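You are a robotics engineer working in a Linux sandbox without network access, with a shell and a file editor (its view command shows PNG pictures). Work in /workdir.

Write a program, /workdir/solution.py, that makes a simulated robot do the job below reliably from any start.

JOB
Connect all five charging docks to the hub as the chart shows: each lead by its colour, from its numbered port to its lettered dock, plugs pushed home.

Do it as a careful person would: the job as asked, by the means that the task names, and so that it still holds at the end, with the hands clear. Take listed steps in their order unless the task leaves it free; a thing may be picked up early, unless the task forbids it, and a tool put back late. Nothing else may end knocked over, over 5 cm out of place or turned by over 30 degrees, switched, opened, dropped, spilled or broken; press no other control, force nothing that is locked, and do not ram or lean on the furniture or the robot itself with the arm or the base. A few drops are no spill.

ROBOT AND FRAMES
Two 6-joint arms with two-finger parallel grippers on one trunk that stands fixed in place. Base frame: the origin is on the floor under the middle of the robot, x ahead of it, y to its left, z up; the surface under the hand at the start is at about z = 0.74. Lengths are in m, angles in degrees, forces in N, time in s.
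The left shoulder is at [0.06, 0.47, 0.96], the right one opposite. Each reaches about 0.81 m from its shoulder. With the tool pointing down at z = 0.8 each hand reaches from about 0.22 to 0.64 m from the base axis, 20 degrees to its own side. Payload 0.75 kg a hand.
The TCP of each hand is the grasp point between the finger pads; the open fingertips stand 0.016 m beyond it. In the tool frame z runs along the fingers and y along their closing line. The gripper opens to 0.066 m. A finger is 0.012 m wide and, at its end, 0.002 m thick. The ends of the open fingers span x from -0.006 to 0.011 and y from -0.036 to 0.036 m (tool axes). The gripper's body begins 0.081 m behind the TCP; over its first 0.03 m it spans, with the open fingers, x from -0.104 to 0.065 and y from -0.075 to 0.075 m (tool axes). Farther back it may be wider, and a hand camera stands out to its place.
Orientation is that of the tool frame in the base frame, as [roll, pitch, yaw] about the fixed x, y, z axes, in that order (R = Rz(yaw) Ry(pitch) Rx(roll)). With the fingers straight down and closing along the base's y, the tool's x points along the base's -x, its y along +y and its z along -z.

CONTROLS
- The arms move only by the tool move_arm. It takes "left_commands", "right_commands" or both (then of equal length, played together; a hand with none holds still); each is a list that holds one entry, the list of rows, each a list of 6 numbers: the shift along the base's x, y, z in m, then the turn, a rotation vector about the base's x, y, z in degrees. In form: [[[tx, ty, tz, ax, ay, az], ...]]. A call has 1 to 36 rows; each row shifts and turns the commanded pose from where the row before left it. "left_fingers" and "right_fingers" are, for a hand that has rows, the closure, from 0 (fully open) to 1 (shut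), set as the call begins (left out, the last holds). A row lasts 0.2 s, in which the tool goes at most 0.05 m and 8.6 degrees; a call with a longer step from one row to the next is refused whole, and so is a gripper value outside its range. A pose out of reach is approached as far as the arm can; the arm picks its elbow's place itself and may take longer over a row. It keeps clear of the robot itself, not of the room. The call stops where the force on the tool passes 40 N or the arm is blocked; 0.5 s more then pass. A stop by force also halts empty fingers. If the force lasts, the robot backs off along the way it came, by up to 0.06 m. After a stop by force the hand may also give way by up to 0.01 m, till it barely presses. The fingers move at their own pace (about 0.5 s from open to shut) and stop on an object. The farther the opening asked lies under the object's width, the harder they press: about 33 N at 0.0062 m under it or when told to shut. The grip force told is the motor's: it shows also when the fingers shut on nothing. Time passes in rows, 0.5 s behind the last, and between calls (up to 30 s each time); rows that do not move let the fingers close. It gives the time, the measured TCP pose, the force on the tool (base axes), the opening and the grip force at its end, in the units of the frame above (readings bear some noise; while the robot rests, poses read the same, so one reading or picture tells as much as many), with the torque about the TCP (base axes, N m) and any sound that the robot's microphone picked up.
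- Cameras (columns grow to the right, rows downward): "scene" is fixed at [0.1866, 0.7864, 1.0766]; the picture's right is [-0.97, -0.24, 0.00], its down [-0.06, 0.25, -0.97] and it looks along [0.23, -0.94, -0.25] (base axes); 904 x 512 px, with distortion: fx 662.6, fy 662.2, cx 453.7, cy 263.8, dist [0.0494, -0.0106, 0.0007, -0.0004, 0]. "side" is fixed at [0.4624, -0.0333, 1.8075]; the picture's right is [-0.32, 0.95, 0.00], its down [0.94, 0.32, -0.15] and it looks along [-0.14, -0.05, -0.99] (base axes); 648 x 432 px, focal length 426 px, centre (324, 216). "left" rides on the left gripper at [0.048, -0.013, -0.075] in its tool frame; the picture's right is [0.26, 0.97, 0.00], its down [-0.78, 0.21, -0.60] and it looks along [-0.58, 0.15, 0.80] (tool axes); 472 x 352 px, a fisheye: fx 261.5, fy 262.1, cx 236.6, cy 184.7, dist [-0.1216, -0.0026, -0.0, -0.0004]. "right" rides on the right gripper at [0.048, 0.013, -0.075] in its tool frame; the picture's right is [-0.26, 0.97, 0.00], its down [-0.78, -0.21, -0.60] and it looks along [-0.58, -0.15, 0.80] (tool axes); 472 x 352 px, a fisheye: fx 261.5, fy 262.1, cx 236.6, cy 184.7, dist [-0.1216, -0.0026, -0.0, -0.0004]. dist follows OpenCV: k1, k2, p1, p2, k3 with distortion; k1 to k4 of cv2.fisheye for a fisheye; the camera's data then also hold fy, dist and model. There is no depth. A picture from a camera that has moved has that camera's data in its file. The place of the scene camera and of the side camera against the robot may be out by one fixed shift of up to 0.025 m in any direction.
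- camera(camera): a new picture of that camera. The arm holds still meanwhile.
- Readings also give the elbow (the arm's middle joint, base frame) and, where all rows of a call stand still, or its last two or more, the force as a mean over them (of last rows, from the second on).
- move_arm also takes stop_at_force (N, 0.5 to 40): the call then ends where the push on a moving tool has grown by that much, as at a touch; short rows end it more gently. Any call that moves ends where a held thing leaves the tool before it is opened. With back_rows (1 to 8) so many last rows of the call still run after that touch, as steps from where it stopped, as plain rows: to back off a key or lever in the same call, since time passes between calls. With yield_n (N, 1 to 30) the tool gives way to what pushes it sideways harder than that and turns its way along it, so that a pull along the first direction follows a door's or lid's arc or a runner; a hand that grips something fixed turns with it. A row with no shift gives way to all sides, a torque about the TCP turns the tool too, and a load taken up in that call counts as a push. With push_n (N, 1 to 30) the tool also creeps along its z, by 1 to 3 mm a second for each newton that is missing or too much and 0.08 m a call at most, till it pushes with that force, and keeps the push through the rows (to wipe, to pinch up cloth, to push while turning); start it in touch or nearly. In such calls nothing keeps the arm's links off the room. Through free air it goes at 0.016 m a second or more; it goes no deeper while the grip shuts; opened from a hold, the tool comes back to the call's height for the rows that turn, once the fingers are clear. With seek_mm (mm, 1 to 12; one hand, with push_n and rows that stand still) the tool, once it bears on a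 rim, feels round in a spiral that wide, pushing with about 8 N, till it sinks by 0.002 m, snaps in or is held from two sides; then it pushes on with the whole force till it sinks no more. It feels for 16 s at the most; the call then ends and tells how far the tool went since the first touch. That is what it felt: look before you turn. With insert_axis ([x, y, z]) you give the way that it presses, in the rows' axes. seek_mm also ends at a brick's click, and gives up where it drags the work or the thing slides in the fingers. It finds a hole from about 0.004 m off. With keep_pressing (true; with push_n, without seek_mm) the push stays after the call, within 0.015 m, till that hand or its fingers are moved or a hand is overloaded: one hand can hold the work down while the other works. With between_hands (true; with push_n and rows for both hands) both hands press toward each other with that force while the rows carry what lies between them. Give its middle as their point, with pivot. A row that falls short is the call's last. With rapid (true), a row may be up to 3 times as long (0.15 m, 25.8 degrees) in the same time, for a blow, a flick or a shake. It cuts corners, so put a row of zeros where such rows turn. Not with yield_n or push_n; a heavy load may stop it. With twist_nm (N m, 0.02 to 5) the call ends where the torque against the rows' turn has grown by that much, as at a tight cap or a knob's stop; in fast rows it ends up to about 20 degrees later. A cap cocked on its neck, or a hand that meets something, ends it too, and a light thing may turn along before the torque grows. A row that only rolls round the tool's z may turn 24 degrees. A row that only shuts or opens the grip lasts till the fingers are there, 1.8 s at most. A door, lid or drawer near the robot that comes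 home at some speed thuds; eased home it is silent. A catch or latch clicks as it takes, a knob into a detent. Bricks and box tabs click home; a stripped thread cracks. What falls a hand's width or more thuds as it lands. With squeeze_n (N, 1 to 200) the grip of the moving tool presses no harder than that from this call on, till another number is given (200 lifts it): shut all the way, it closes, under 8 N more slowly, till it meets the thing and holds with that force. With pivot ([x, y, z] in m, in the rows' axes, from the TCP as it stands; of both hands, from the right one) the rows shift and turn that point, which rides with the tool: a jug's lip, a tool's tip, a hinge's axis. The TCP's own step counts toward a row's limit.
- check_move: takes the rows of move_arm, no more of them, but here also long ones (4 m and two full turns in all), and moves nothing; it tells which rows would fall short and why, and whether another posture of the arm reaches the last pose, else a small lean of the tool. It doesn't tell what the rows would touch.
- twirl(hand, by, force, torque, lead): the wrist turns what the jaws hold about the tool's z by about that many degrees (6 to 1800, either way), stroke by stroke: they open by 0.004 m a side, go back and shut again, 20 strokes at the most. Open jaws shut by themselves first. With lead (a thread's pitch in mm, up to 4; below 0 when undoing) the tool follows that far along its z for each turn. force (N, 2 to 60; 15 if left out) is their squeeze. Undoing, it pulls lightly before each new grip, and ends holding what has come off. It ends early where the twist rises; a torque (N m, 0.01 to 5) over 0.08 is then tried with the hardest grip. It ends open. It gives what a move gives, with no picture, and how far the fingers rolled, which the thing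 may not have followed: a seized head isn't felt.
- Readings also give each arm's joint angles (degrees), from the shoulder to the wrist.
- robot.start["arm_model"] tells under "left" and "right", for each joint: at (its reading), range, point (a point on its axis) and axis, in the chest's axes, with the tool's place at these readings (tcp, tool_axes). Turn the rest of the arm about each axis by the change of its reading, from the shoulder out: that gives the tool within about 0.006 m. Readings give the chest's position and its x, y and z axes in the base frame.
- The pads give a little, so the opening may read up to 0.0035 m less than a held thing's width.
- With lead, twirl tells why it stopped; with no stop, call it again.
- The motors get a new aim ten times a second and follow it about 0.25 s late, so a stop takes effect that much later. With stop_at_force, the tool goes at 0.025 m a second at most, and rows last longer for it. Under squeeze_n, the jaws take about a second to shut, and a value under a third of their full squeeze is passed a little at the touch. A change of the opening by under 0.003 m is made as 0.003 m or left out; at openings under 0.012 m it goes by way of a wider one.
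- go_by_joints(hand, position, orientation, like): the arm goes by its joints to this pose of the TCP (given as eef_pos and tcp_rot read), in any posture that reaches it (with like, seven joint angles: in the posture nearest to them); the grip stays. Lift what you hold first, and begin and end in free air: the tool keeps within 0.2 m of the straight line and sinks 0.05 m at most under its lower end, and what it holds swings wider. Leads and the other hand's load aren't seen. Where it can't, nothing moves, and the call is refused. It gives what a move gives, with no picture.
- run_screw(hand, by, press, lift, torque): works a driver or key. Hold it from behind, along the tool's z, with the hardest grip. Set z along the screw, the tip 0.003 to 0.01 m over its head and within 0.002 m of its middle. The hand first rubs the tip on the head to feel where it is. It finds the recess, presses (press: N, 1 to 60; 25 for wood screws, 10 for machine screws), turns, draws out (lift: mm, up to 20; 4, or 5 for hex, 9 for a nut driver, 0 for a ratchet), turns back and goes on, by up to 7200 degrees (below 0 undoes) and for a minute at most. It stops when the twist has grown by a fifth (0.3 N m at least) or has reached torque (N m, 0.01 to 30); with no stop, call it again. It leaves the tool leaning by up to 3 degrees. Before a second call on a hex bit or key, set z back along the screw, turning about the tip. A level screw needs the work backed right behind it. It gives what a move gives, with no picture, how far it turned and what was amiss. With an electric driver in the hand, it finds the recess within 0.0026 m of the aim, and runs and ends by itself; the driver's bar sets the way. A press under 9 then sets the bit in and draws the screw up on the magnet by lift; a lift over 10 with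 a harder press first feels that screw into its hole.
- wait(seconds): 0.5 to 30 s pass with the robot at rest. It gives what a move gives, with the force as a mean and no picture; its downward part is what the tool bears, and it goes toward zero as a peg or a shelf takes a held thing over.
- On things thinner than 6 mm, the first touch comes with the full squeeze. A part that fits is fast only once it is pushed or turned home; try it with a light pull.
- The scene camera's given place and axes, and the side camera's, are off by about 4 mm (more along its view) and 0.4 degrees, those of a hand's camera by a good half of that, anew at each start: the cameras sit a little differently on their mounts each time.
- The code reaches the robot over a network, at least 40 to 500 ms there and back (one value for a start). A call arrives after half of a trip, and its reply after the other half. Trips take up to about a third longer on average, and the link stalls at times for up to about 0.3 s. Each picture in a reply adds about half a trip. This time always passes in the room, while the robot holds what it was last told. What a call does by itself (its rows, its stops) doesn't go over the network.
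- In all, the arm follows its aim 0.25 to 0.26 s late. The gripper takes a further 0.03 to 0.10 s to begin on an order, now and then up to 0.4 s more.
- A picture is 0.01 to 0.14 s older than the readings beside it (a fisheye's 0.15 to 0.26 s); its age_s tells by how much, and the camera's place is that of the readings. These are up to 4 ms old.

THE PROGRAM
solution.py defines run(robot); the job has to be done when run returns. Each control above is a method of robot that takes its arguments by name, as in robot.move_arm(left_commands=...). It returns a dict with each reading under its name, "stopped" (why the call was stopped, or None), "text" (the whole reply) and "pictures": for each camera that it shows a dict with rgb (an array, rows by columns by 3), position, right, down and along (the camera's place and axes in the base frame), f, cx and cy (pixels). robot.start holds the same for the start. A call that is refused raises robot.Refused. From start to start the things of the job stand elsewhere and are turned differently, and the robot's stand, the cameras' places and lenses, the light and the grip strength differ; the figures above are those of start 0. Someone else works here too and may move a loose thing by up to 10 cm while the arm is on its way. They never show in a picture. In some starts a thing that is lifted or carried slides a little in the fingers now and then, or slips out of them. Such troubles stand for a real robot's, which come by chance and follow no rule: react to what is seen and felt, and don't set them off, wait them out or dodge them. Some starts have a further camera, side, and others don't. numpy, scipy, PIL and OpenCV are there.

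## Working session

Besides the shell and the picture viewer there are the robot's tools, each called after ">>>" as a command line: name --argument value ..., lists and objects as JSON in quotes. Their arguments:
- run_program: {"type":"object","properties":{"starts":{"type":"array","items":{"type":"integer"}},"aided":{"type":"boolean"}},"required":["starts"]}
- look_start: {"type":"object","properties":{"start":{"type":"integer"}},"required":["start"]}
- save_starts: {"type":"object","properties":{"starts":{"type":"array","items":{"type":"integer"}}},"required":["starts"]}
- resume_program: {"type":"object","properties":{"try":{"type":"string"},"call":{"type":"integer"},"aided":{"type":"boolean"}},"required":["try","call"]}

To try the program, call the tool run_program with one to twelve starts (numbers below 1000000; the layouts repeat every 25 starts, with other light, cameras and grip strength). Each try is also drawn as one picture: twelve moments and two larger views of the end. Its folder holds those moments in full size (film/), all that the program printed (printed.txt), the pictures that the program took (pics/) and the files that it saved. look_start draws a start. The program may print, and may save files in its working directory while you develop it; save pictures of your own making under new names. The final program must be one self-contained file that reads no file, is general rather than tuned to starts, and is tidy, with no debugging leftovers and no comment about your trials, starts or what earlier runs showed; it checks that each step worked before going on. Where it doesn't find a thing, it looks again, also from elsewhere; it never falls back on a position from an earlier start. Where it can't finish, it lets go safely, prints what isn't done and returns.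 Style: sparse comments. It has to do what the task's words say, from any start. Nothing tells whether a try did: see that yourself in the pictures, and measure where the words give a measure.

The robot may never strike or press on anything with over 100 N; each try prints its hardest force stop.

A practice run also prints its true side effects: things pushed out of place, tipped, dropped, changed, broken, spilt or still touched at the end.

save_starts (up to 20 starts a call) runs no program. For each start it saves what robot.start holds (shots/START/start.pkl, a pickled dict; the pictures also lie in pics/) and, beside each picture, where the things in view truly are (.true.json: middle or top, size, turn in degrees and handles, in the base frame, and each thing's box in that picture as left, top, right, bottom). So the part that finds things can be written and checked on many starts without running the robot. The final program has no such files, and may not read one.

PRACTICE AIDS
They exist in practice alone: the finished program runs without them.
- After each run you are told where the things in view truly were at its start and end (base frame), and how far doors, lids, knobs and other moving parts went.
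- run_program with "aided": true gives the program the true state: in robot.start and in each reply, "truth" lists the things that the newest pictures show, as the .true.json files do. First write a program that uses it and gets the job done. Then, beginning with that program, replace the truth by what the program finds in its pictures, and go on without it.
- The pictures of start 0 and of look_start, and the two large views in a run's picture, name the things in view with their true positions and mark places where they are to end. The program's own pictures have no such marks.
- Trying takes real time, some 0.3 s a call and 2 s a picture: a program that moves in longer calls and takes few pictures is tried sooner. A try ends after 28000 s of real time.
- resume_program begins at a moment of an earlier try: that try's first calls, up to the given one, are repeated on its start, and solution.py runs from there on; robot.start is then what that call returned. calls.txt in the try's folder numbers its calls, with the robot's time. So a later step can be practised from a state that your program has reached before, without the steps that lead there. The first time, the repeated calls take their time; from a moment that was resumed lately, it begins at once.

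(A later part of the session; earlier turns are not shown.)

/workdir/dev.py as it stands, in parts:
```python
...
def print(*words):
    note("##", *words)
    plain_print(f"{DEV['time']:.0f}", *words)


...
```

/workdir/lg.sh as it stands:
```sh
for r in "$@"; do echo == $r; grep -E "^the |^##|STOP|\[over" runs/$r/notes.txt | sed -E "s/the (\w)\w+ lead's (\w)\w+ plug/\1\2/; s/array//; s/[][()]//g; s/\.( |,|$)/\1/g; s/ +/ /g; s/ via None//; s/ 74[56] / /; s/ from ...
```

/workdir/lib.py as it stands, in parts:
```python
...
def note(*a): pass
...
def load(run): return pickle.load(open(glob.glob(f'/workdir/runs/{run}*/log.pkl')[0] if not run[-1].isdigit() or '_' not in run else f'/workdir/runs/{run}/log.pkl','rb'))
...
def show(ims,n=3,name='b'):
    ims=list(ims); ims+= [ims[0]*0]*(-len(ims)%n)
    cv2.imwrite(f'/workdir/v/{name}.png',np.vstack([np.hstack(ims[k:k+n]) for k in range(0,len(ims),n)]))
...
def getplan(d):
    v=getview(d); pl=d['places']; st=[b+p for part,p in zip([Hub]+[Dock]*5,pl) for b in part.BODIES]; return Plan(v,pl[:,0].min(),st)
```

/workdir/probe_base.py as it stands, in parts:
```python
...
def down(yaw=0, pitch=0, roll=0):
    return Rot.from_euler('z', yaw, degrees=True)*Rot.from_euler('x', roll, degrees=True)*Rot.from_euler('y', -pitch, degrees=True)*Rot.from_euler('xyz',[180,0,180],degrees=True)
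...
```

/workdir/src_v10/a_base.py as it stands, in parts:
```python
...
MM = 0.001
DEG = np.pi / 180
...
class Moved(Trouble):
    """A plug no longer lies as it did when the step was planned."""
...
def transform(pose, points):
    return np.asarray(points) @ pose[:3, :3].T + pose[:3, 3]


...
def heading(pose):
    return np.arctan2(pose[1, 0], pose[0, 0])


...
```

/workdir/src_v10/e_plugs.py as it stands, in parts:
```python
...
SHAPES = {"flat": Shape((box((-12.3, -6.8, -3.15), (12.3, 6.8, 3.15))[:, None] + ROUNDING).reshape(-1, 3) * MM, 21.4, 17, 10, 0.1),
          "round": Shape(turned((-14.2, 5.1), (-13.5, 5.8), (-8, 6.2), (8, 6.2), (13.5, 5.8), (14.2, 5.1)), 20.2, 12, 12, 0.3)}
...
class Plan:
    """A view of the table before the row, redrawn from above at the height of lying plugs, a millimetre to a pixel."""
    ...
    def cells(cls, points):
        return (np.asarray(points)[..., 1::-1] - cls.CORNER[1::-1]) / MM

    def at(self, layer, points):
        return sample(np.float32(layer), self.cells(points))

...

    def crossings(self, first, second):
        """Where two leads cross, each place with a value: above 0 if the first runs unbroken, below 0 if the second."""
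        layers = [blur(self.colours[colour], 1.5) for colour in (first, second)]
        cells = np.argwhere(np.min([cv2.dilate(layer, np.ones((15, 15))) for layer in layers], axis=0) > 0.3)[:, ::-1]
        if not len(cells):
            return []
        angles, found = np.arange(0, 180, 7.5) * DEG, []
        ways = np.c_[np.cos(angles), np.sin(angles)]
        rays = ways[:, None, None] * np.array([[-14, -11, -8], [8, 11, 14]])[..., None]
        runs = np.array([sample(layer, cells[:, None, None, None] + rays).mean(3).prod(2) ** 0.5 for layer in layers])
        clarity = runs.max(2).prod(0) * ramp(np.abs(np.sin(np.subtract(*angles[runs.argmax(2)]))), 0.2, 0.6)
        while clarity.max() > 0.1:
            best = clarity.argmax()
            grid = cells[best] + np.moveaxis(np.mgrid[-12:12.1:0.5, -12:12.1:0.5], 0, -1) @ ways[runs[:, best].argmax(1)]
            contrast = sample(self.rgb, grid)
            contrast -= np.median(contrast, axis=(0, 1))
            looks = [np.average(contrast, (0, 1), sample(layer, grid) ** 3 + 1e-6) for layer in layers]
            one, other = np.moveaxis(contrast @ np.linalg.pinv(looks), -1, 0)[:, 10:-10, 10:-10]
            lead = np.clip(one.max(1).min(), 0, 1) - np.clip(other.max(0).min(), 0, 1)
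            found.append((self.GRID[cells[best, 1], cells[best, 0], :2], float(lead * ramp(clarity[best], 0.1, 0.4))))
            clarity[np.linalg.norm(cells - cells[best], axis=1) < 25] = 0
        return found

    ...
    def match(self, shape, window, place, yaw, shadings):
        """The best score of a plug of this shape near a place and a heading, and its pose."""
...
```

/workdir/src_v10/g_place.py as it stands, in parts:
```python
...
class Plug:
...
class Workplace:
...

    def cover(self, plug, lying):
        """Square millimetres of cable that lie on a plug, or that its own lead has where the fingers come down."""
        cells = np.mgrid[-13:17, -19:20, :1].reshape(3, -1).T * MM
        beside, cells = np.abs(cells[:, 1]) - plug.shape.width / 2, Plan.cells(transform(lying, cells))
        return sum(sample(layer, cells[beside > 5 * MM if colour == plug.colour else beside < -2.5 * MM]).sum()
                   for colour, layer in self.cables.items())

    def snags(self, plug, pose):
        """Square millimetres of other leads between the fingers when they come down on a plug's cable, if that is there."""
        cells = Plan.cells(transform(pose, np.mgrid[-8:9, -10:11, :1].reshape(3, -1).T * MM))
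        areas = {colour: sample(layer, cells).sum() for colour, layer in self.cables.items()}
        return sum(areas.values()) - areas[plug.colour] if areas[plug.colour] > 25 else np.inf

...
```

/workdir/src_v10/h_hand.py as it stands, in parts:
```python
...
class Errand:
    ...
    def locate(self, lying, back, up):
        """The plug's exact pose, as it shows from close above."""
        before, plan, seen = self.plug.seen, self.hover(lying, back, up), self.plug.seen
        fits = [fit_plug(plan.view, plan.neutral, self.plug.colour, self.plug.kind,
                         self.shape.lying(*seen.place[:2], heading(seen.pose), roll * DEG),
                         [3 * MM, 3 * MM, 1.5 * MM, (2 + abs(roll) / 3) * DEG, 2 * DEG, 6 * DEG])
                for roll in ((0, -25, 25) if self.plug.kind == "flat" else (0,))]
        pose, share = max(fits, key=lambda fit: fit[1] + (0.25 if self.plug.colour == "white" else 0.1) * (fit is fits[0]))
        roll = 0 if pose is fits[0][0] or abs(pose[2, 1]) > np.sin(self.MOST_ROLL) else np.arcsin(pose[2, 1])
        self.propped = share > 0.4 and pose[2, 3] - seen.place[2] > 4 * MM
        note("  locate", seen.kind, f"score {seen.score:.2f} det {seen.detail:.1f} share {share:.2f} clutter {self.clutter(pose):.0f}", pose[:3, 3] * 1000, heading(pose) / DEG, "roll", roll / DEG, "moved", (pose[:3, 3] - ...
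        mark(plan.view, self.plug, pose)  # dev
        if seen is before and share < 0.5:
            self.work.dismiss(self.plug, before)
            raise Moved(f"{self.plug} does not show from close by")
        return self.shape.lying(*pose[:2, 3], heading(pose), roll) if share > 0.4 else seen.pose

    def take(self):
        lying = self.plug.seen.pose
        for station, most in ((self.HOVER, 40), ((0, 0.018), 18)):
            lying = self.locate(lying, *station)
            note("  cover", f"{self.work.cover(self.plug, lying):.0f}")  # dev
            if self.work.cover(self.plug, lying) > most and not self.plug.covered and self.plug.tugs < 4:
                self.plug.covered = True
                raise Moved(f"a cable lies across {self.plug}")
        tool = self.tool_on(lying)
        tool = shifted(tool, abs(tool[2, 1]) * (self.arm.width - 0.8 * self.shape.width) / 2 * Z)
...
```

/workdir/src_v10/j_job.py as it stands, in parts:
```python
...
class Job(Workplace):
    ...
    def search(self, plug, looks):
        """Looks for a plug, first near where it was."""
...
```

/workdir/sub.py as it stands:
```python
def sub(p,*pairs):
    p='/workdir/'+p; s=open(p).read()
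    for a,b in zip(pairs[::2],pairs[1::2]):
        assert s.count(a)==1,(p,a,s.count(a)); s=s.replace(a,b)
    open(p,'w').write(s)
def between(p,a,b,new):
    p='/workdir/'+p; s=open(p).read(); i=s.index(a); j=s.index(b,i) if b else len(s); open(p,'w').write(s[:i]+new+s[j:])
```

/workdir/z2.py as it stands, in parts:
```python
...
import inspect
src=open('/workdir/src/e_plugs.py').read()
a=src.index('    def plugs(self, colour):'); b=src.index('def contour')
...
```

>>> run_program --starts '[201,204,205,208,209,211,213,224]'

```text
start 201: the program ran to its end; ended at 764 s after 593 calls; force stops 0; side effects: none; picture: runs/040_start201/film.png
truly, at the start (base frame, m): red lead middle [0.353, 0.127, 0.743]; red flat plug middle [0.474, 0.134, 0.745], turned -111.0 degrees; red round plug middle [0.454, 0.045, 0.746], turned -108.0 degrees; blue lead middle [0.326, -0.411, 0.742]; blue flat plug middle [0.451, -0.407, 0.745], turned -109.0 degrees; blue round plug middle [0.422, -0.492, 0.746], turned -109.0 degrees; yellow lead middle [0.345, 0.017, 0.742]; yellow flat plug middle [0.47, -0.004, 0.745], turned -122.0 degrees; yellow round plug middle [0.422, -0.08, 0.746], turned -122.0 degrees; green lead middle [0.311, 0.236, 0.742]; green flat plug middle [0.435, 0.222, 0.745], turned -118.0 degrees; green round plug middle [0.391, 0.136, 0.746], turned -118.0 degrees; white lead middle [0.276, -0.253, 0.742]; white flat plug middle [0.395, -0.214, 0.745], turned -93.0 degrees; white round plug middle [0.391, -0.304, 0.746], turned -93.0 degrees; docked battery middle [0.572, -0.315, 0.805], turned -90.0 degrees
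truly, at the end (base frame, m): red lead middle [0.432, 0.09, 0.759]; red flat plug middle [0.51, -0.019, 0.774], turned -91.0 degrees; red round plug middle [0.511, 0.2, 0.775], turned -90.0 degrees; blue lead middle [0.427, 0.029, 0.767]; blue flat plug middle [0.51, -0.091, 0.774], turned -90.0 degrees; blue round plug middle [0.511, 0.11, 0.774], turned -90.0 degrees; yellow lead middle [0.41, -0.105, 0.753]; yellow flat plug middle [0.51, 0.017, 0.774], turned -90.0 degrees; yellow round plug middle [0.511, -0.225, 0.774], turned -90.0 degrees; green lead middle [0.413, -0.185, 0.757]; green flat plug middle [0.51, -0.055, 0.773], turned -90.0 degrees; green round plug middle [0.511, -0.315, 0.774], turned -90.0 degrees; white lead middle [0.418, -0.266, 0.756]; white flat plug middle [0.51, -0.127, 0.774], turned -90.0 degrees; white round plug middle [0.511, -0.405, 0.774], turned -90.0 degrees; docked battery middle [0.572, -0.405, 0.805], turned -90.0 degrees
363 the red lead's round plug has to be taken another way
499 a cable lies across the green lead's round plug
527 a cable lies across the green lead's round plug
554 a cable lies across the green lead's round plug
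764 calls 593 time 764.0 cpu 97.689045589

start 204: the program ran to its end; ended at 776 s after 504 calls; force stops 1, the hardest at 48 N; side effects: none; picture: runs/040_start204/film.png
truly, at the start (base frame, m): red lead middle [0.347, 0.118, 0.743]; red flat plug middle [0.47, 0.145, 0.745], turned -99.0 degrees; red round plug middle [0.455, 0.056, 0.746], turned -99.0 degrees; blue lead middle [0.258, -0.325, 0.742]; blue flat plug middle [0.38, -0.316, 0.745], turned -108.0 degrees; blue round plug middle [0.359, -0.406, 0.746], turned -112.0 degrees; yellow lead middle [0.301, -0.071, 0.742]; yellow flat plug middle [0.413, -0.016, 0.745], turned -85.0 degrees; yellow round plug middle [0.421, -0.106, 0.746], turned -85.0 degrees; green lead middle [0.283, 0.159, 0.742]; green flat plug middle [0.399, 0.207, 0.745], turned -88.0 degrees; green round plug middle [0.402, 0.117, 0.746], turned -88.0 degrees; white lead middle [0.309, -0.227, 0.742]; white flat plug middle [0.411, -0.156, 0.745], turned -74.0 degrees; white round plug middle [0.434, -0.243, 0.746], turned -77.0 degrees; docked battery middle [0.572, 0.16, 0.805], turned -90.0 degrees
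truly, at the end (base frame, m): red lead middle [0.425, 0.152, 0.768]; red flat plug middle [0.51, 0.031, 0.774], turned -90.0 degrees; red round plug middle [0.511, 0.25, 0.773], turned -90.0 degrees; blue lead middle [0.427, 0.081, 0.767]; blue flat plug middle [0.51, -0.041, 0.774], turned -90.0 degrees; blue round plug middle [0.511, 0.16, 0.774], turned -89.0 degrees; yellow lead middle [0.41, -0.054, 0.754]; yellow flat plug middle [0.511, 0.067, 0.774], turned -90.0 degrees; yellow round plug middle [0.511, -0.175, 0.774], turned -90.0 degrees; green lead middle [0.413, -0.135, 0.757]; green flat plug middle [0.51, -0.005, 0.774], turned -89.0 degrees; green round plug middle [0.511, -0.265, 0.774], turned -90.0 degrees; white lead middle [0.418, -0.216, 0.756]; white flat plug middle [0.51, -0.077, 0.774], turned -90.0 degrees; white round plug middle [0.511, -0.355, 0.774], turned -90.0 degrees; docked battery middle [0.572, -0.355, 0.805], turned -90.0 degrees
775 calls 504 time 775.4 cpu 78.16680098

start 205: the program ran to its end; ended at 914 s after 521 calls; force stops 0; side effects: none; picture: runs/040_start205/film.png
truly, at the start (base frame, m): red lead middle [0.3, 0.078, 0.742]; red flat plug middle [0.408, 0.141, 0.745], turned -81.0 degrees; red round plug middle [0.423, 0.052, 0.746], turned -81.0 degrees; blue lead middle [0.253, -0.218, 0.742]; blue flat plug middle [0.379, -0.218, 0.745], turned -111.0 degrees; blue round plug middle [0.347, -0.302, 0.746], turned -111.0 degrees; yellow lead middle [0.328, -0.074, 0.742]; yellow flat plug middle [0.429, -0.001, 0.745], turned -75.0 degrees; yellow round plug middle [0.453, -0.087, 0.746], turned -75.0 degrees; green lead middle [0.381, 0.351, 0.742]; green flat plug middle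 [0.506, 0.338, 0.745], turned -117.0 degrees; green round plug middle [0.466, 0.257, 0.746], turned -117.0 degrees; white lead middle [0.333, -0.181, 0.744]; white flat plug middle [0.447, -0.139, 0.745], turned -90.0 degrees; white round plug middle [0.447, -0.229, 0.746], turned -90.0 degrees; docked battery middle [0.572, -0.175, 0.805], turned -90.0 degrees
truly, at the end (base frame, m): red lead middle [0.431, 0.139, 0.758]; red flat plug middle [0.51, 0.031, 0.774], turned -90.0 degrees; red round plug middle [0.511, 0.25, 0.774], turned -90.0 degrees; blue lead middle [0.426, 0.077, 0.767]; blue flat plug middle [0.51, -0.041, 0.774], turned -90.0 degrees; blue round plug middle [0.511, 0.16, 0.774], turned -90.0 degrees; yellow lead middle [0.41, -0.056, 0.753]; yellow flat plug middle [0.51, 0.067, 0.774], turned -89.0 degrees; yellow round plug middle [0.511, -0.175, 0.774], turned -90.0 degrees; green lead middle [0.413, -0.134, 0.757]; green flat plug middle [0.51, -0.005, 0.774], turned -90.0 degrees; green round plug middle [0.51, -0.265, 0.773], turned -90.0 degrees; white lead middle [0.419, -0.215, 0.754]; white flat plug middle [0.51, -0.077, 0.773], turned -90.0 degrees; white round plug middle [0.511, -0.355, 0.774], turned -90.0 degrees; docked battery middle [0.572, -0.355, 0.805], turned -90.0 degrees
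287 the white lead's flat plug lay on a cable and needs a better grip
913 calls 521 time 913.3 cpu 85.612782168

start 208: the program ran to its end; ended at 876 s after 545 calls; force stops 0; side effects: none; picture: runs/040_start208/film.png
truly, at the start (base frame, m): red lead middle [0.308, -0.056, 0.742]; red flat plug middle [0.395, 0.035, 0.745], turned -68.0 degrees; red round plug middle [0.428, -0.043, 0.746], turned -62.0 degrees; blue lead middle [0.348, -0.372, 0.742]; blue flat plug middle [0.455, -0.307, 0.745], turned -79.0 degrees; blue round plug middle [0.472, -0.395, 0.746], turned -79.0 degrees; yellow lead middle [0.342, -0.06, 0.743]; yellow flat plug middle [0.46, -0.007, 0.745], turned -91.0 degrees; yellow round plug middle [0.456, -0.099, 0.746], turned -81.0 degrees; green lead middle [0.361, 0.34, 0.742]; green flat plug middle [0.485, 0.322, 0.745], turned -119.0 degrees; green round plug middle [0.442, 0.243, 0.746], turned -119.0 degrees; white lead middle [0.289, -0.282, 0.742]; white flat plug middle [0.365, -0.183, 0.745], turned -58.0 degrees; white round plug middle [0.413, -0.259, 0.746], turned -58.0 degrees; docked battery middle [0.572, 0.16, 0.805], turned -90.0 degrees
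truly, at the end (base frame, m): red lead middle [0.435, 0.123, 0.761]; red flat plug middle [0.51, 0.031, 0.774], turned -90.0 degrees; red round plug middle [0.511, 0.25, 0.774], turned -90.0 degrees; blue lead middle [0.42, 0.062, 0.773]; blue flat plug middle [0.51, -0.041, 0.774], turned -91.0 degrees; blue round plug middle [0.511, 0.16, 0.774], turned -90.0 degrees; yellow lead middle [0.429, -0.022, 0.756]; yellow flat plug middle [0.51, 0.067, 0.774], turned -90.0 degrees; yellow round plug middle [0.511, -0.175, 0.774], turned -91.0 degrees; green lead middle [0.413, -0.134, 0.757]; green flat plug middle [0.51, -0.005, 0.774], turned -90.0 degrees; green round plug middle [0.511, -0.265, 0.774], turned -90.0 degrees; white lead middle [0.418, -0.216, 0.755]; white flat plug middle [0.51, -0.077, 0.774], turned -90.0 degrees; white round plug middle [0.511, -0.355, 0.774], turned -90.0 degrees; docked battery middle [0.572, -0.355, 0.805], turned -90.0 degrees
444 the red lead's round plug is not where it was
461 a cable lies across the green lead's round plug
876 calls 545 time 875.8 cpu 94.949539629

start 209: the program ran to its end; ended at 913 s after 559 calls; force stops 0; side effects: none; picture: runs/040_start209/film.png
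truly, at the start (base frame, m): red lead middle [0.34, -0.075, 0.742]; red flat plug middle [0.464, -0.064, 0.745], turned -106.0 degrees; red round plug middle [0.44, -0.15, 0.746], turned -108.0 degrees; blue lead middle [0.322, -0.508, 0.742]; blue flat plug middle [0.396, -0.407, 0.745], turned -57.0 degrees; blue round plug middle [0.445, -0.482, 0.746], turned -57.0 degrees; yellow lead middle [0.338, -0.136, 0.743]; yellow flat plug middle [0.458, -0.106, 0.745], turned -96.0 degrees; yellow round plug middle [0.449, -0.195, 0.746], turned -96.0 degrees; green lead middle [0.343, 0.053, 0.742]; green flat plug middle [0.422, 0.151, 0.745], turned -60.0 degrees; green round plug middle [0.467, 0.073, 0.746], turned -60.0 degrees; white lead middle [0.312, -0.276, 0.742]; white flat plug middle [0.432, -0.241, 0.745], turned -95.0 degrees; white round plug middle [0.424, -0.331, 0.746], turned -95.0 degrees; docked battery middle [0.572, 0.06, 0.805], turned -90.0 degrees
truly, at the end (base frame, m): red lead middle [0.434, 0.066, 0.766]; red flat plug middle [0.51, -0.069, 0.774], turned -90.0 degrees; red round plug middle [0.511, 0.15, 0.773], turned -90.0 degrees; blue lead middle [0.429, -0.017, 0.767]; blue flat plug middle [0.51, -0.141, 0.774], turned -90.0 degrees; blue round plug middle [0.511, 0.06, 0.774], turned -89.0 degrees; yellow lead middle [0.41, -0.155, 0.754]; yellow flat plug middle [0.51, -0.033, 0.774], turned -90.0 degrees; yellow round plug middle [0.511, -0.275, 0.774], turned -90.0 degrees; green lead middle [0.413, -0.235, 0.757]; green flat plug middle [0.51, -0.105, 0.774], turned -90.0 degrees; green round plug middle [0.511, -0.365, 0.774], turned -90.0 degrees; white lead middle [0.418, -0.316, 0.757]; white flat plug middle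 [0.51, -0.177, 0.774], turned -90.0 degrees; white round plug middle [0.511, -0.455, 0.774], turned -90.0 degrees; docked battery middle [0.572, -0.365, 0.805], turned -90.0 degrees
418 the red lead's flat plug has to be taken another way
498 the red lead's round plug does not show from close by
735 the blue lead's round plug has to be taken another way
912 calls 559 time 912.4 cpu 91.588503785

start 211: the program ran to its end; ended at 701 s after 557 calls; force stops 0; side effects: none; picture: runs/040_start211/film.png
truly, at the start (base frame, m): red lead middle [0.337, 0.148, 0.743]; red flat plug middle [0.459, 0.137, 0.745], turned -112.0 degrees; red round plug middle [0.424, 0.055, 0.746], turned -116.0 degrees; blue lead middle [0.262, -0.306, 0.742]; blue flat plug middle [0.351, -0.219, 0.745], turned -67.0 degrees; blue round plug middle [0.387, -0.301, 0.746], turned -67.0 degrees; yellow lead middle [0.294, -0.052, 0.742]; yellow flat plug middle [0.414, -0.02, 0.745], turned -96.0 degrees; yellow round plug middle [0.405, -0.109, 0.746], turned -96.0 degrees; green lead middle [0.354, 0.185, 0.743]; green flat plug middle [0.414, 0.295, 0.745], turned -50.0 degrees; green round plug middle [0.472, 0.226, 0.746], turned -52.0 degrees; white lead middle [0.365, -0.179, 0.744]; white flat plug middle [0.477, -0.125, 0.745], turned -86.0 degrees; white round plug middle [0.483, -0.214, 0.746], turned -86.0 degrees; docked battery middle [0.572, -0.175, 0.805], turned -90.0 degrees
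truly, at the end (base frame, m): red lead middle [0.431, 0.14, 0.758]; red flat plug middle [0.51, 0.031, 0.774], turned -90.0 degrees; red round plug middle [0.511, 0.25, 0.774], turned -90.0 degrees; blue lead middle [0.428, 0.08, 0.767]; blue flat plug middle [0.51, -0.041, 0.774], turned -90.0 degrees; blue round plug middle [0.511, 0.16, 0.774], turned -90.0 degrees; yellow lead middle [0.41, -0.056, 0.753]; yellow flat plug middle [0.51, 0.067, 0.774], turned -90.0 degrees; yellow round plug middle [0.511, -0.175, 0.773], turned -90.0 degrees; green lead middle [0.413, -0.134, 0.757]; green flat plug middle [0.51, -0.005, 0.774], turned -90.0 degrees; green round plug middle [0.51, -0.265, 0.773], turned -89.0 degrees; white lead middle [0.418, -0.216, 0.755]; white flat plug middle [0.51, -0.077, 0.774], turned -90.0 degrees; white round plug middle [0.511, -0.355, 0.773], turned -90.0 degrees; docked battery middle [0.572, -0.355, 0.805], turned -90.0 degrees
701 calls 557 time 701.2 cpu 96.69718746

start 213: the program ran to its end; ended at 862 s after 584 calls; force stops 0; side effects: none; picture: runs/040_start213/film.png
truly, at the start (base frame, m): red lead middle [0.311, 0.145, 0.743]; red flat plug middle [0.435, 0.126, 0.745], turned -120.0 degrees; red round plug middle [0.389, 0.049, 0.746], turned -120.0 degrees; blue lead middle [0.311, -0.441, 0.742]; blue flat plug middle [0.404, -0.357, 0.745], turned -69.0 degrees; blue round plug middle [0.437, -0.441, 0.746], turned -69.0 degrees; yellow lead middle [0.337, -0.12, 0.742]; yellow flat plug middle [0.428, -0.033, 0.745], turned -67.0 degrees; yellow round plug middle [0.463, -0.117, 0.746], turned -67.0 degrees; green lead middle [0.327, 0.198, 0.743]; green flat plug middle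 [0.417, 0.278, 0.745], turned -73.0 degrees; green round plug middle [0.457, 0.197, 0.746], turned -70.0 degrees; white lead middle [0.298, -0.268, 0.742]; white flat plug middle [0.376, -0.17, 0.745], turned -59.0 degrees; white round plug middle [0.422, -0.247, 0.746], turned -59.0 degrees; docked battery middle [0.572, -0.175, 0.805], turned -90.0 degrees
truly, at the end (base frame, m): red lead middle [0.42, 0.144, 0.77]; red flat plug middle [0.51, 0.031, 0.774], turned -90.0 degrees; red round plug middle [0.511, 0.25, 0.774], turned -90.0 degrees; blue lead middle [0.426, 0.078, 0.767]; blue flat plug middle [0.51, -0.041, 0.774], turned -90.0 degrees; blue round plug middle [0.511, 0.16, 0.774], turned -89.0 degrees; yellow lead middle [0.41, -0.055, 0.754]; yellow flat plug middle [0.51, 0.067, 0.774], turned -89.0 degrees; yellow round plug middle [0.511, -0.175, 0.774], turned -90.0 degrees; green lead middle [0.413, -0.135, 0.756]; green flat plug middle [0.51, -0.005, 0.774], turned -90.0 degrees; green round plug middle [0.51, -0.265, 0.773], turned -90.0 degrees; white lead middle [0.418, -0.216, 0.755]; white flat plug middle [0.51, -0.077, 0.774], turned -90.0 degrees; white round plug middle [0.51, -0.355, 0.773], turned -90.0 degrees; docked battery middle [0.572, -0.355, 0.805], turned -90.0 degrees
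284 the white lead's round plug cannot be taken up
438 a cable lies across the green lead's round plug
680 a cable lies across the blue lead's flat plug
862 calls 584 time 862.4 cpu 96.847219957

start 224: the program ran to its end; ended at 826 s after 527 calls; force stops 0; side effects: none; picture: runs/040_start224/film.png
truly, at the start (base frame, m): red lead middle [0.278, 0.112, 0.742]; red flat plug middle [0.402, 0.121, 0.745], turned -107.0 degrees; red round plug middle [0.377, 0.035, 0.746], turned -107.0 degrees; blue lead middle [0.336, -0.232, 0.743]; blue flat plug middle [0.462, -0.212, 0.745], turned -99.0 degrees; blue round plug middle [0.438, -0.299, 0.746], turned -96.0 degrees; yellow lead middle [0.321, -0.044, 0.742]; yellow flat plug middle [0.444, -0.027, 0.745], turned -103.0 degrees; yellow round plug middle [0.424, -0.115, 0.746], turned -103.0 degrees; green lead middle [0.331, 0.157, 0.744]; green flat plug middle [0.413, 0.227, 0.745], turned -54.0 degrees; green round plug middle [0.466, 0.154, 0.746], turned -54.0 degrees; white lead middle [0.296, -0.233, 0.743]; white flat plug middle [0.392, -0.155, 0.745], turned -77.0 degrees; white round plug middle [0.426, -0.253, 0.746], turned -80.0 degrees; docked battery middle [0.572, -0.175, 0.805], turned -90.0 degrees
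truly, at the end (base frame, m): red lead middle [0.437, 0.171, 0.765]; red flat plug middle [0.51, 0.031, 0.774], turned -91.0 degrees; red round plug middle [0.511, 0.25, 0.773], turned -90.0 degrees; blue lead middle [0.426, 0.059, 0.758]; blue flat plug middle [0.51, -0.041, 0.774], turned -90.0 degrees; blue round plug middle [0.511, 0.16, 0.774], turned -91.0 degrees; yellow lead middle [0.41, -0.055, 0.754]; yellow flat plug middle [0.51, 0.067, 0.774], turned -90.0 degrees; yellow round plug middle [0.511, -0.175, 0.774], turned -90.0 degrees; green lead middle [0.417, -0.123, 0.758]; green flat plug middle [0.51, -0.005, 0.774], turned -90.0 degrees; green round plug middle [0.51, -0.265, 0.773], turned -89.0 degrees; white lead middle [0.418, -0.216, 0.755]; white flat plug middle [0.51, -0.077, 0.774], turned -90.0 degrees; white round plug middle [0.51, -0.355, 0.773], turned -90.0 degrees; docked battery middle [0.572, -0.355, 0.805], turned -90.0 degrees
488 the blue lead's flat plug is not where it was
543 the blue lead's flat plug is not where it was
826 calls 527 time 825.9 cpu 92.737710879
```

```bash
cd /workdir; grep -B9 -A6 STOP runs/040_start204/notes.txt | cut -c1-190; for r in 039_start231 040_start213 040_start201 040_start208; do echo == $r; grep -B6 "^## a cable lies" runs/$r/notes.txt | grep "view\|cover\|^##" | cut -c1-60 | tr '\n' ' '; echo; done; for r in 201 213 224 209; do bash lg.sh 040_start$r | tr '\n' ';' | cut -c1-1500; echo; done
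```

```text
  gap green round share 0.84 colour 1.00 [ 0.8  0.2 -0. ]
      [over 14]
the blue lead's flat plug 4 right 22 from [ 295. -341.  745.] 0 via (array([315.2, -80. ]), 45)
      [view 102 call 382 t 585 right fit 0.64]
  locate flat score 0.77 det 5.8 share 0.90 clutter 19 [ 294.5 -340.1  744.6] 0.2 roll 0.0 moved [-0.5  0.9 -0.4]
  cover 0
      [view 103 call 384 t 587 right fit 0.43]
  locate flat score 0.85 det 8.3 share 0.81 clutter 1 [ 294.1 -340.   745.5] -0.5 roll 0.0 moved [ 0.1 -0.   0.5]
  cover 0
      STOP 386 right stopped in row 3 (right hand): the force on the tool passed its limit at 48 N (the readings are from after the stop); the commanded pose is now the measured one [ 295.  
  down [-3.1 -0.2  0.8] [-2.1  0.1  3.8]
      [view 104 call 389 t 595 right fit 0.61]
  inspect share 0.82 [ 1.  -0.  -0.1 -0.1  0.6  0.6] w 16.0
      [view 105 call 391 t 599 right fit 0.45]
      [view 106 call 395 t 604 right fit 0.53]
      [over 15]
== 039_start231
      [view 116 call 413 t 579 right fit 0.52]   cover 141       [view 117 call 415 t 581 right fit 0.57] ## a cable lies across the blue lead's flat plug 
== 040_start213
      [view 84 call 293 t 435 left fit 0.59]   cover 79       [view 85 call 295 t 438 left fit 0.55] ## a cable lies across the green lead's round plug   cover 25       [view 130 call 460 t 677 right fit 0.49]   cover 24       [view 131 call 462 t 680 right fit 0.59] ## a cable lies across the blue lead's flat plug 
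== 040_start201
  cover 1       [view 110 call 385 t 494 right fit -inf]   cover 36       [view 111 call 387 t 499 right fit 0.57] ## a cable lies across the green lead's round plug   cover 1       [view 116 call 405 t 522 right fit 0.00]   cover 21       [view 117 call 407 t 527 right fit 0.54] ## a cable lies across the green lead's round plug   cover 3       [view 122 call 425 t 549 right fit 0.67]   cover 22       [view 123 call 427 t 554 right fit 0.57] ## a cable lies across the green lead's round plug 
== 040_start208
  cover 28       [view 80 call 270 t 457 left fit 0.42]   cover 23       [view 81 call 272 t 461 left fit 0.66] ## a cable lies across the green lead's round plug 
== 040_start201;;rr A L22 446 41 -20 via 432.1, 80 , 0 @0;yf 1 L34 464 -9 -32 @1;wf 5 R22 389 -220 -3 via 432.1, -270 , 0 @2;yr C R22 414 -86 -25 @3;wf 5 R22 431 -272 -12 @4;bf 4 R8 444 -411 -21 via 432.1, -450 , 0 @5;wr E R15 387 -310 0 @6;rf 2 L22 466 128 -20 via 312.1, -20 , -22 @7;rf 2 L22 318 -25 -68 via 312.1, -60 , -31 @8;rf 2 R28 311 -59 -68 @9;gf 3 L15 429 217 -28 via 432.1, 240 , 0 @10;gr D L8 386 133 -29 via 292.1, 200 , -43 @11;rr A L22 421 79 7;## rr has to be taken another way;rr A L8 424 70 69 @12;gr D L8 291 200 -44 via 312.1, -20 , -50 @13;gf 3 L15 427 244 -28 via 287.1, 50 , 0 @14;gr D R22 304 -16 -8 via 312.1, -230 , -20 @15;gf 3 R22 289 51 -4 @16;gr D R22 312 -230 -21;## a cable lies across gr;gr D righttug 22 315 -229 -64 via 312.1, -320 , -70 @17;gr D R22 313 -320 -80;## a cable lies across gr;gr D righttug 22 313 -318 -80 via 312.1, -300 , -70 @18;gr D R22 314 -301 -79;## a cable lies across gr;gr D righttug 22 314 -299 -77 via 312.1, -280 , -70 @19;gr D R15 314 -280 -72 @20;bf 4 R15 430 -449 -17 via 312.1, -170 , 57 @21;br B R8 416 -495 -20 via 312.1, -240 , 0 @22;bf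 4 R22 309 -172 16 @23;br B R22 310 -241 7 via 312.1, -110 , -70 @24;br B L22 309 -108 -72 @25;## calls 593 time 764.0 cpu 97.7;;

== 040_start213;;gr D L22 453 196 20 via 404, 91, -32 @0;rr A L15 388 48 -32 via 319.3, 100 , -42 @1;wf 5 R8 377 -169 32 via 359.3, -230 , 29 @2;yf 1 R22 426 -34 20 via 319.3, 40 , 49 @3;yf 1 L22 321 41 55 @4;yr C R22 461 -115 24 @5;wf 5 R15 361 -230 27 @6;## wr cannot be taken up;bf 4 R8 403 -357 19 via 399.3, -390 , 0 @7;wr E R22 426 -248 -24 @8;rf 2 L22 434 126 -29 @9;gf 3 L22 415 278 20 via 439.3, 360 , 15 @10;rr A L22 291 64 -80 via 319.3, -50 , -70 @11;gr D L15 404 90 -29 via 399.3, 290 , 0;## a cable lies across gr;rr A R22 317 -45 -69 via 319.3, -180 , -70 @12;gr D L8 404 90 -29 via 279.3, 180 , -55 @13;rr A L46 320 -180 -72 @14;gf 3 L22 437 359 24 via 319.3, 240 , 0 @15;gr D L8 279 180 -56 via 319.3, -30 , -22 @16;gf 3 L28 317 241 -16 via 319.3, 40 , 0 @17;gf 3 R34 320 40 -9 @18;gr D R22 317 -26 -21 @19;bf 4 R8 397 -391 0 via 319.3, -170 , 52;## a cable lies across bf;bf 4 righttug 8 397 -391 0 via 319.3, -170 , 52 @20;br B R8 434 -440 19 via 319.3, -240 , 0 @21;bf 4 R22 319 -171 16 @22;br B R28 319 -241 7 via 319.3, -70 , -70 @23;br B L22 321 -68 -69 @24;## calls 584 time 862.4 cpu 96.8;;

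== 040_start224;;rr A L15 372 33 -16 via 274.4, 70 , -36 @0;yf 1 L28 439 -29 -16 @1;wf 5 R15 387 -157 13 via 294.4, -160 , 26 @2;yr C R22 419 -117 -32 @3;bf 4 R8 458 -214 -8 via 434.4, -400 , 0 @4;wf 5 R15 298 -159 27 @5;br B R22 430 -308 47 via 294.4, -370 , 48 @6;wr E R15 419 -254 13 @7;gf 3 L22 408 226 35 via 394.4, 360 , 26 @8;gr D L15 459 154 0 via 434.4, 290 , 0 @9;rf 2 L22 396 121 -24 @10;rr A L15 273 69 -36 @11;br B R15 294 -370 75 via 314.4, -150 , 40 @12;bf 4 R8 387 -419 27 via 314.4, -230 , 0;## bf is not where it was;bf 4 R22 362 -385 -52 via 314.4, -230 , 0 @13;br B R15 315 -154 57 via 314.4, 60 , 27 @14;bf 4 R22 313 -229 0;## bf is not where it was;bf 4 R22 312 -185 -64 @15;br B L22 315 60 55 @16;gr D L22 434 291 24 via 314.4, 20 , -52 @17;gf 3 L22 394 360 32 via 314.4, 90 , 0 @18;gr D R22 315 25 -12 via 289.4, -200 , -33 @19;gf 3 L34 318 88 -8 @20;gr D R22 288 -199 -33 @21;## calls 527 time 825.9 cpu 92.7;;

== 040_start209;;rf 2 R22 464 -65 -16 via 400.2, 10 , 0 @0;wf 5 R8 433 -243 -9 via 300.2, -280 , 35 @1;yr C R22 449 -197 -5 @2;yf 1 R22 458 -109 4 via 440.2, -210 , 6 @3;rr A R15 440 -152 -20 via 280.2, -70 , -26 @4;yf 1 R22 453 -209 -23 @5;wf 5 R8 300 -283 33 @6;bf 4 R8 395 -407 32 via 320.2, -480 , 55 @7;wr E R8 416 -332 24 @8;gf 3 L22 422 151 32 via 440.2, 290 , 16 @9;gr D L22 466 73 29 via 440.2, 210 , 0 @10;rf 2 R22 398 10 -5;## rf has to be taken another way;rf 2 L22 385 23 -44 via 320.2, 0 , 0 @11;rf 2 R22 320 -1 -20 @12;rr A L15 282 -72 -33;## rr does not show close by;rr A L22 281 -91 -84 @13;gr D L22 439 210 7 via 320.2, -30 , -60 @14;gf 3 L22 439 289 17 via 320.2, 40 , 0 @15;gr D R22 316 -25 -17 via 320.2, -240 , -25 @16;gf 3 R22 325 39 -8 @17;gr D R22 321 -240 -28 @18;bf 4 R8 321 -479 55 via 320.2, -250 , 48 @19;br B R28 442 -485 47 via 320.2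, -320 , 0;## br has to be taken another way;br B R8 440 -482 -3 via 320.2, -320 , 0 @20;bf 4 R28 315 -252 16 @21;br B R8 323 -320 9 via 320.2, -140 , -70 @22;br B L34 319 -141 -72 @23;## calls 559 time 912.4 cpu 91.6;;
```

```bash
cd /workdir; grep STOP runs/040_start204/notes.txt | cut -c180-400; grep -n "^38[3-8]\b\|^ *38[3-8][ .:]" runs/040_start204/calls.txt | cut -c1-420; cat > q7.py <<'E'
exec(open('/workdir/lib.py').read())
ims=[]
for a in sys.argv[1:]:
    r,i=a.split(':'); d=load(r)['views'][int(i)]; p=getplan(d); c,kind,pose=d['marks'][0]; x,y=(pose[:2,3]*1000).astype(int)
    rgb=np.pad(p.rgb,((60,60),(60,60),(0,0))); s=np.s_[x-150+10:x-40,y+630:y+730]
    M=np.zeros(p.rgb.shape)
    for cc,bgr in (('white',(255,255,255)),('green',(0,200,0)),('yellow',(0,220,255)),('blue',(255,100,0)),('red',(0,0,255))): M+=p.colours[cc][...,None]*bgr
    M[~p.valid]=(40,40,40); M=np.ascontiguousarray(np.uint8(np.clip(M,0,255)))
    cv2.polylines(M,[Plan.cells(transform(pose,np.array([(-13,-19,0),(17,-19,0),(17,19,0),(-13,19,0)])*MM)).round().astype(np.int32)],True,(255,0,255))
    M=np.pad(M,((60,60),(60,60),(0,0)))
    ims.append(cv2.resize(np.vstack([np.uint8(np.clip(rgb[s][...,::-1]*1.3,0,255))[::-1,::-1],M[s][::-1,::-1]]),None,fx=2.5,fy=2.5))
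show(ims,len(ims))
E
python3 q7.py 039_start231:116 040_start213:84 040_start213:130 040_start201:110 040_start201:116 040_start208:80 040_start204:103
```

```text
ne [ 295.  -343.3  758.7] [38.6, 14.7, 0.0, 151.9, -107.5, 14.5, 149.7] [-2.1, 0.1, 3.8]
383:383 587.3 s move_arm
384:384 587.6 s camera
385:385 589.5 s move_arm
386:386 591.6 s move_arm
387:387 592.8 s move_arm
388:388 594.6 s move_arm
```

View /workdir/v/b.png

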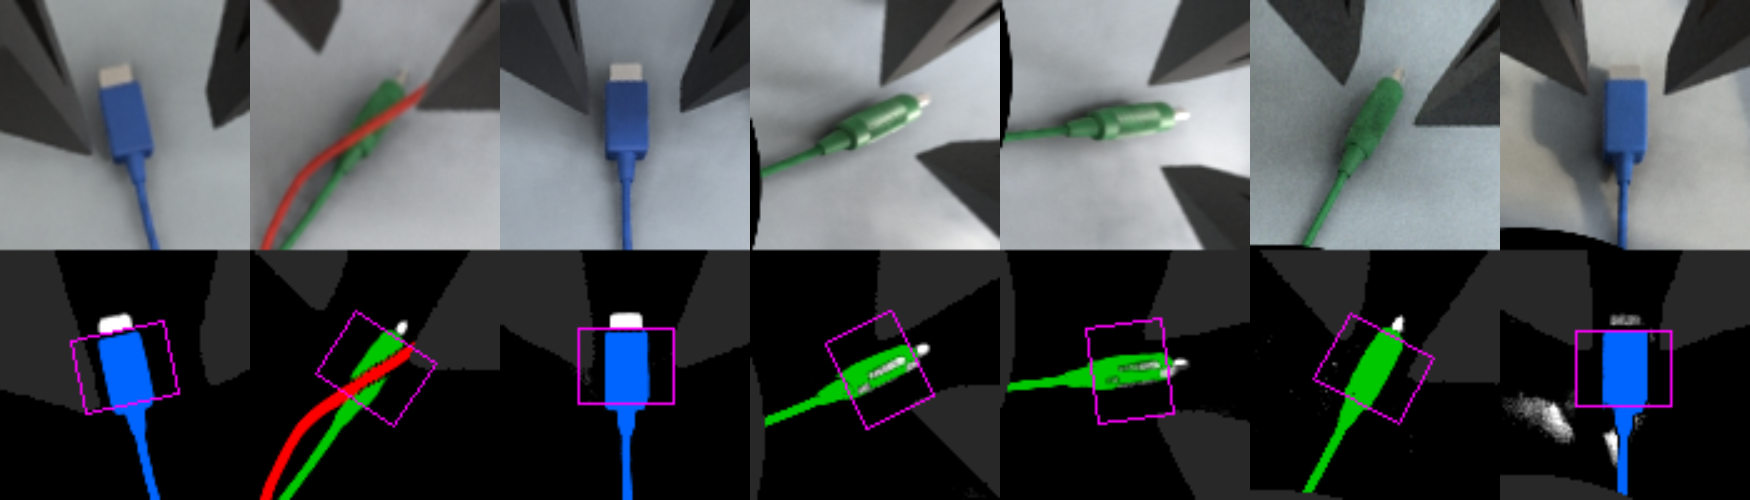

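```bash
cd /workdir; python3 - <<'E'
from sub import *
between('src/g_place.py','    def cover(self, plug, lying):','    def snags(self','')
sub('src/e_plugs.py','''    def crossings(self, first, second):''','''    def cover(self, plug, lying):
        """Square millimetres of cable that lie on a plug, or that its own lead has where the fingers come down."""
        cells = np.mgrid[-28:15, -19:20, :1].reshape(3, -1).T * MM
        beside, alongside = np.abs(cells[:, 1]) - plug.shape.width / 2, cells[:, 0] > -13.5 * MM
        layers = {colour: self.at(layer, transform(lying, cells)) for colour, layer in self.colours.items()}
        own = layers.pop(plug.colour)[alongside & (beside > 5 * MM)].sum()
        # A glint on the plug does not run on past it, as a cable does.
        return own + sum(layer[alongside & (beside < -2.5 * MM)].sum() for layer in layers.values()
                         if layer[~alongside | (beside > 2 * MM)].sum() > 20)

    def crossings(self, first, second):''')
sub('src/h_hand.py','''        return self.shape.lying(*pose[:2, 3], heading(pose), roll) if share > 0.4 else seen.pose

    def take(self):
        lying = self.plug.seen.pose
        for station, most in ((self.HOVER, 40), ((0, 0.018), 18)):
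            lying = self.locate(lying, *station)
            note("  cover", f"{self.work.cover(self.plug, lying):.0f}")  # dev
            if self.work.cover(self.plug, lying) > most and not self.plug.covered and self.plug.tugs < 4:
                self.plug.covered = True
                raise Moved(f"a cable lies across {self.plug}")
''','''        lying = self.shape.lying(*pose[:2, 3], heading(pose), roll) if share > 0.4 else seen.pose
        note("  cover", f"{plan.cover(self.plug, lying):.0f}")  # dev
        if plan.cover(self.plug, lying) > 20 and not self.plug.covered and self.plug.tugs < 4:
            self.plug.covered = True
            raise Moved(f"a cable lies across {self.plug}")
        return lying

    def take(self):
        lying = self.locate(self.locate(self.plug.seen.pose, *self.HOVER), 0, 0.018)
''')
E
cat > q8.py <<'E'
exec(open('/workdir/lib.py').read())
out=[]
for r in sorted(glob.glob('runs/03[1-9]_start*')+glob.glob('runs/040_start*'))[int(sys.argv[1])::2]:
    r=r[5:]
    try: V=load(r)['views']
    except Exception: continue
    N=open(f'runs/{r}/notes.txt').read().splitlines()
    for k,l in enumerate(N[:-2]):
        m=re.match(r'\s+\[view (\d+)',l)
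        if m and N[k+1].startswith('  locate'):
            d=V[int(m[1])]; old=float(N[k+2].split()[1]) if N[k+2].startswith('  cover') else None
            cl=float(re.search(r'clutter (\d+)',N[k+1])[1]); down=[x for x in N[k+2:k+5] if x.startswith('  down')]
            c,kind,pose=d['marks'][0]; new=None
            if cl>3 or (old or 0)>5 or c=='white' and k%3==0 or k%9==0:
                p=getplan(d); new=float(p.cover(Plug(c,kind),SHAPES[kind].lying(*pose[:2,3],heading(pose))))
            out.append((r,int(m[1]),c,kind,old,new,d['q'][4]/DEG,[float(x) for x in re.findall(r'-?[\d.]+',down[0])][3:] if down else None))
pickle.dump(out,open(f'v/cov{sys.argv[1]}.pk','wb'))
E
OMP_NUM_THREADS=1 python3 q8.py 0 & OMP_NUM_THREADS=1 python3 q8.py 1; wait; python3 - <<'E'
import pickle,numpy as np
O=pickle.load(open('v/cov0.pk','rb'))+pickle.load(open('v/cov1.pk','rb'))
print(len(O),sum(o[5] is not None for o in O))
print(' '.join(f"{o[0][:3]}_{o[0][9:]}:{o[1]}({o[2][0]}{o[3][0]},{o[4]},{o[5]:.0f})" for o in O if o[5] is not None and (o[5]>8 or (o[4] or 0)>12)))
F=np.array([(o[6],np.linalg.norm(o[7])) for o in O if o[7]])
for a,b in ((0,15),(15,18),(18,22),(22,30),(30,50),(50,120)):
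    f=F[(F[:,0]>=a)&(F[:,0]<b),1]; print(a,b,len(f),np.percentile(f,[50,90,100]).round(1) if len(f) else '')
E
```

```text
1736 573
031_142:104(bf,13.0,0) 031_147:100(gr,23.0,0) 031_147:105(gr,17.0,0) 031_147:111(bf,47.0,0) 032_168:93(gr,None,33) 032_168:94(gr,38.0,35) 033_153:101(gf,16.0,0) 033_156:171(wr,None,117) 033_158:82(rr,None,67) 033_158:129(gf,15.0,0) 033_193:102(gf,13.0,0) 034_156:4(wf,None,111) 034_156:5(wf,None,126) 036_156:4(wf,120.0,114) 036_156:10(wf,130.0,121) 036_156:17(wf,116.0,109) 038_156:4(wf,119.0,114) 038_156:11(wf,30.0,20) 038_156:12(wf,17.0,3) 038_156:125(wr,None,69) 039_228:101(gf,15.0,0) 039_248:105(gf,15.0,0) 039_248:106(gf,13.0,0) 040_208:79(gr,28.0,0) 040_208:80(gr,23.0,0) 040_211:129(gf,15.0,0) 040_211:146(gr,16.0,0) 031_148:90(br,None,68) 032_161:164(gf,13.0,0) 032_163:82(gr,None,55) 032_163:83(gr,58.0,56) 032_163:123(bf,29.0,0) 033_155:115(gf,13.0,0) 035_156:4(wf,118.0,112) 037_156:4(wf,120.0,114) 037_156:9(wf,27.0,27) 037_156:10(wf,21.0,19) 037_156:25(wf,49.0,32) 037_156:26(wf,52.0,49) 037_156:28(wf,37.0,40) 037_156:33(wf,36.0,36) 037_156:34(wf,37.0,36) 039_223:105(gf,26.0,0) 039_223:106(gf,18.0,0) 039_231:116(bf,141.0,0) 040_201:93(gf,18.0,0) 040_201:103(gf,13.0,0) 040_201:110(gr,36.0,0) 040_201:116(gr,21.0,0) 040_201:122(gr,22.0,0) 040_201:128(gr,16.0,0) 040_205:116(gf,16.0,0) 040_205:117(gf,18.0,0) 040_213:84(gr,79.0,70) 040_213:129(bf,25.0,0) 040_213:130(bf,24.0,0)
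0 15 6 [12.3 24.1 24.6]
15 18 13 [11.5 16.9 21.3]
18 22 56 [12.7 21.  37. ]
22 30 199 [ 9.  15.6 23.8]
30 50 356 [ 7.9 12.8 22.2]
50 120 213 [ 7.  11.  20.1]
```

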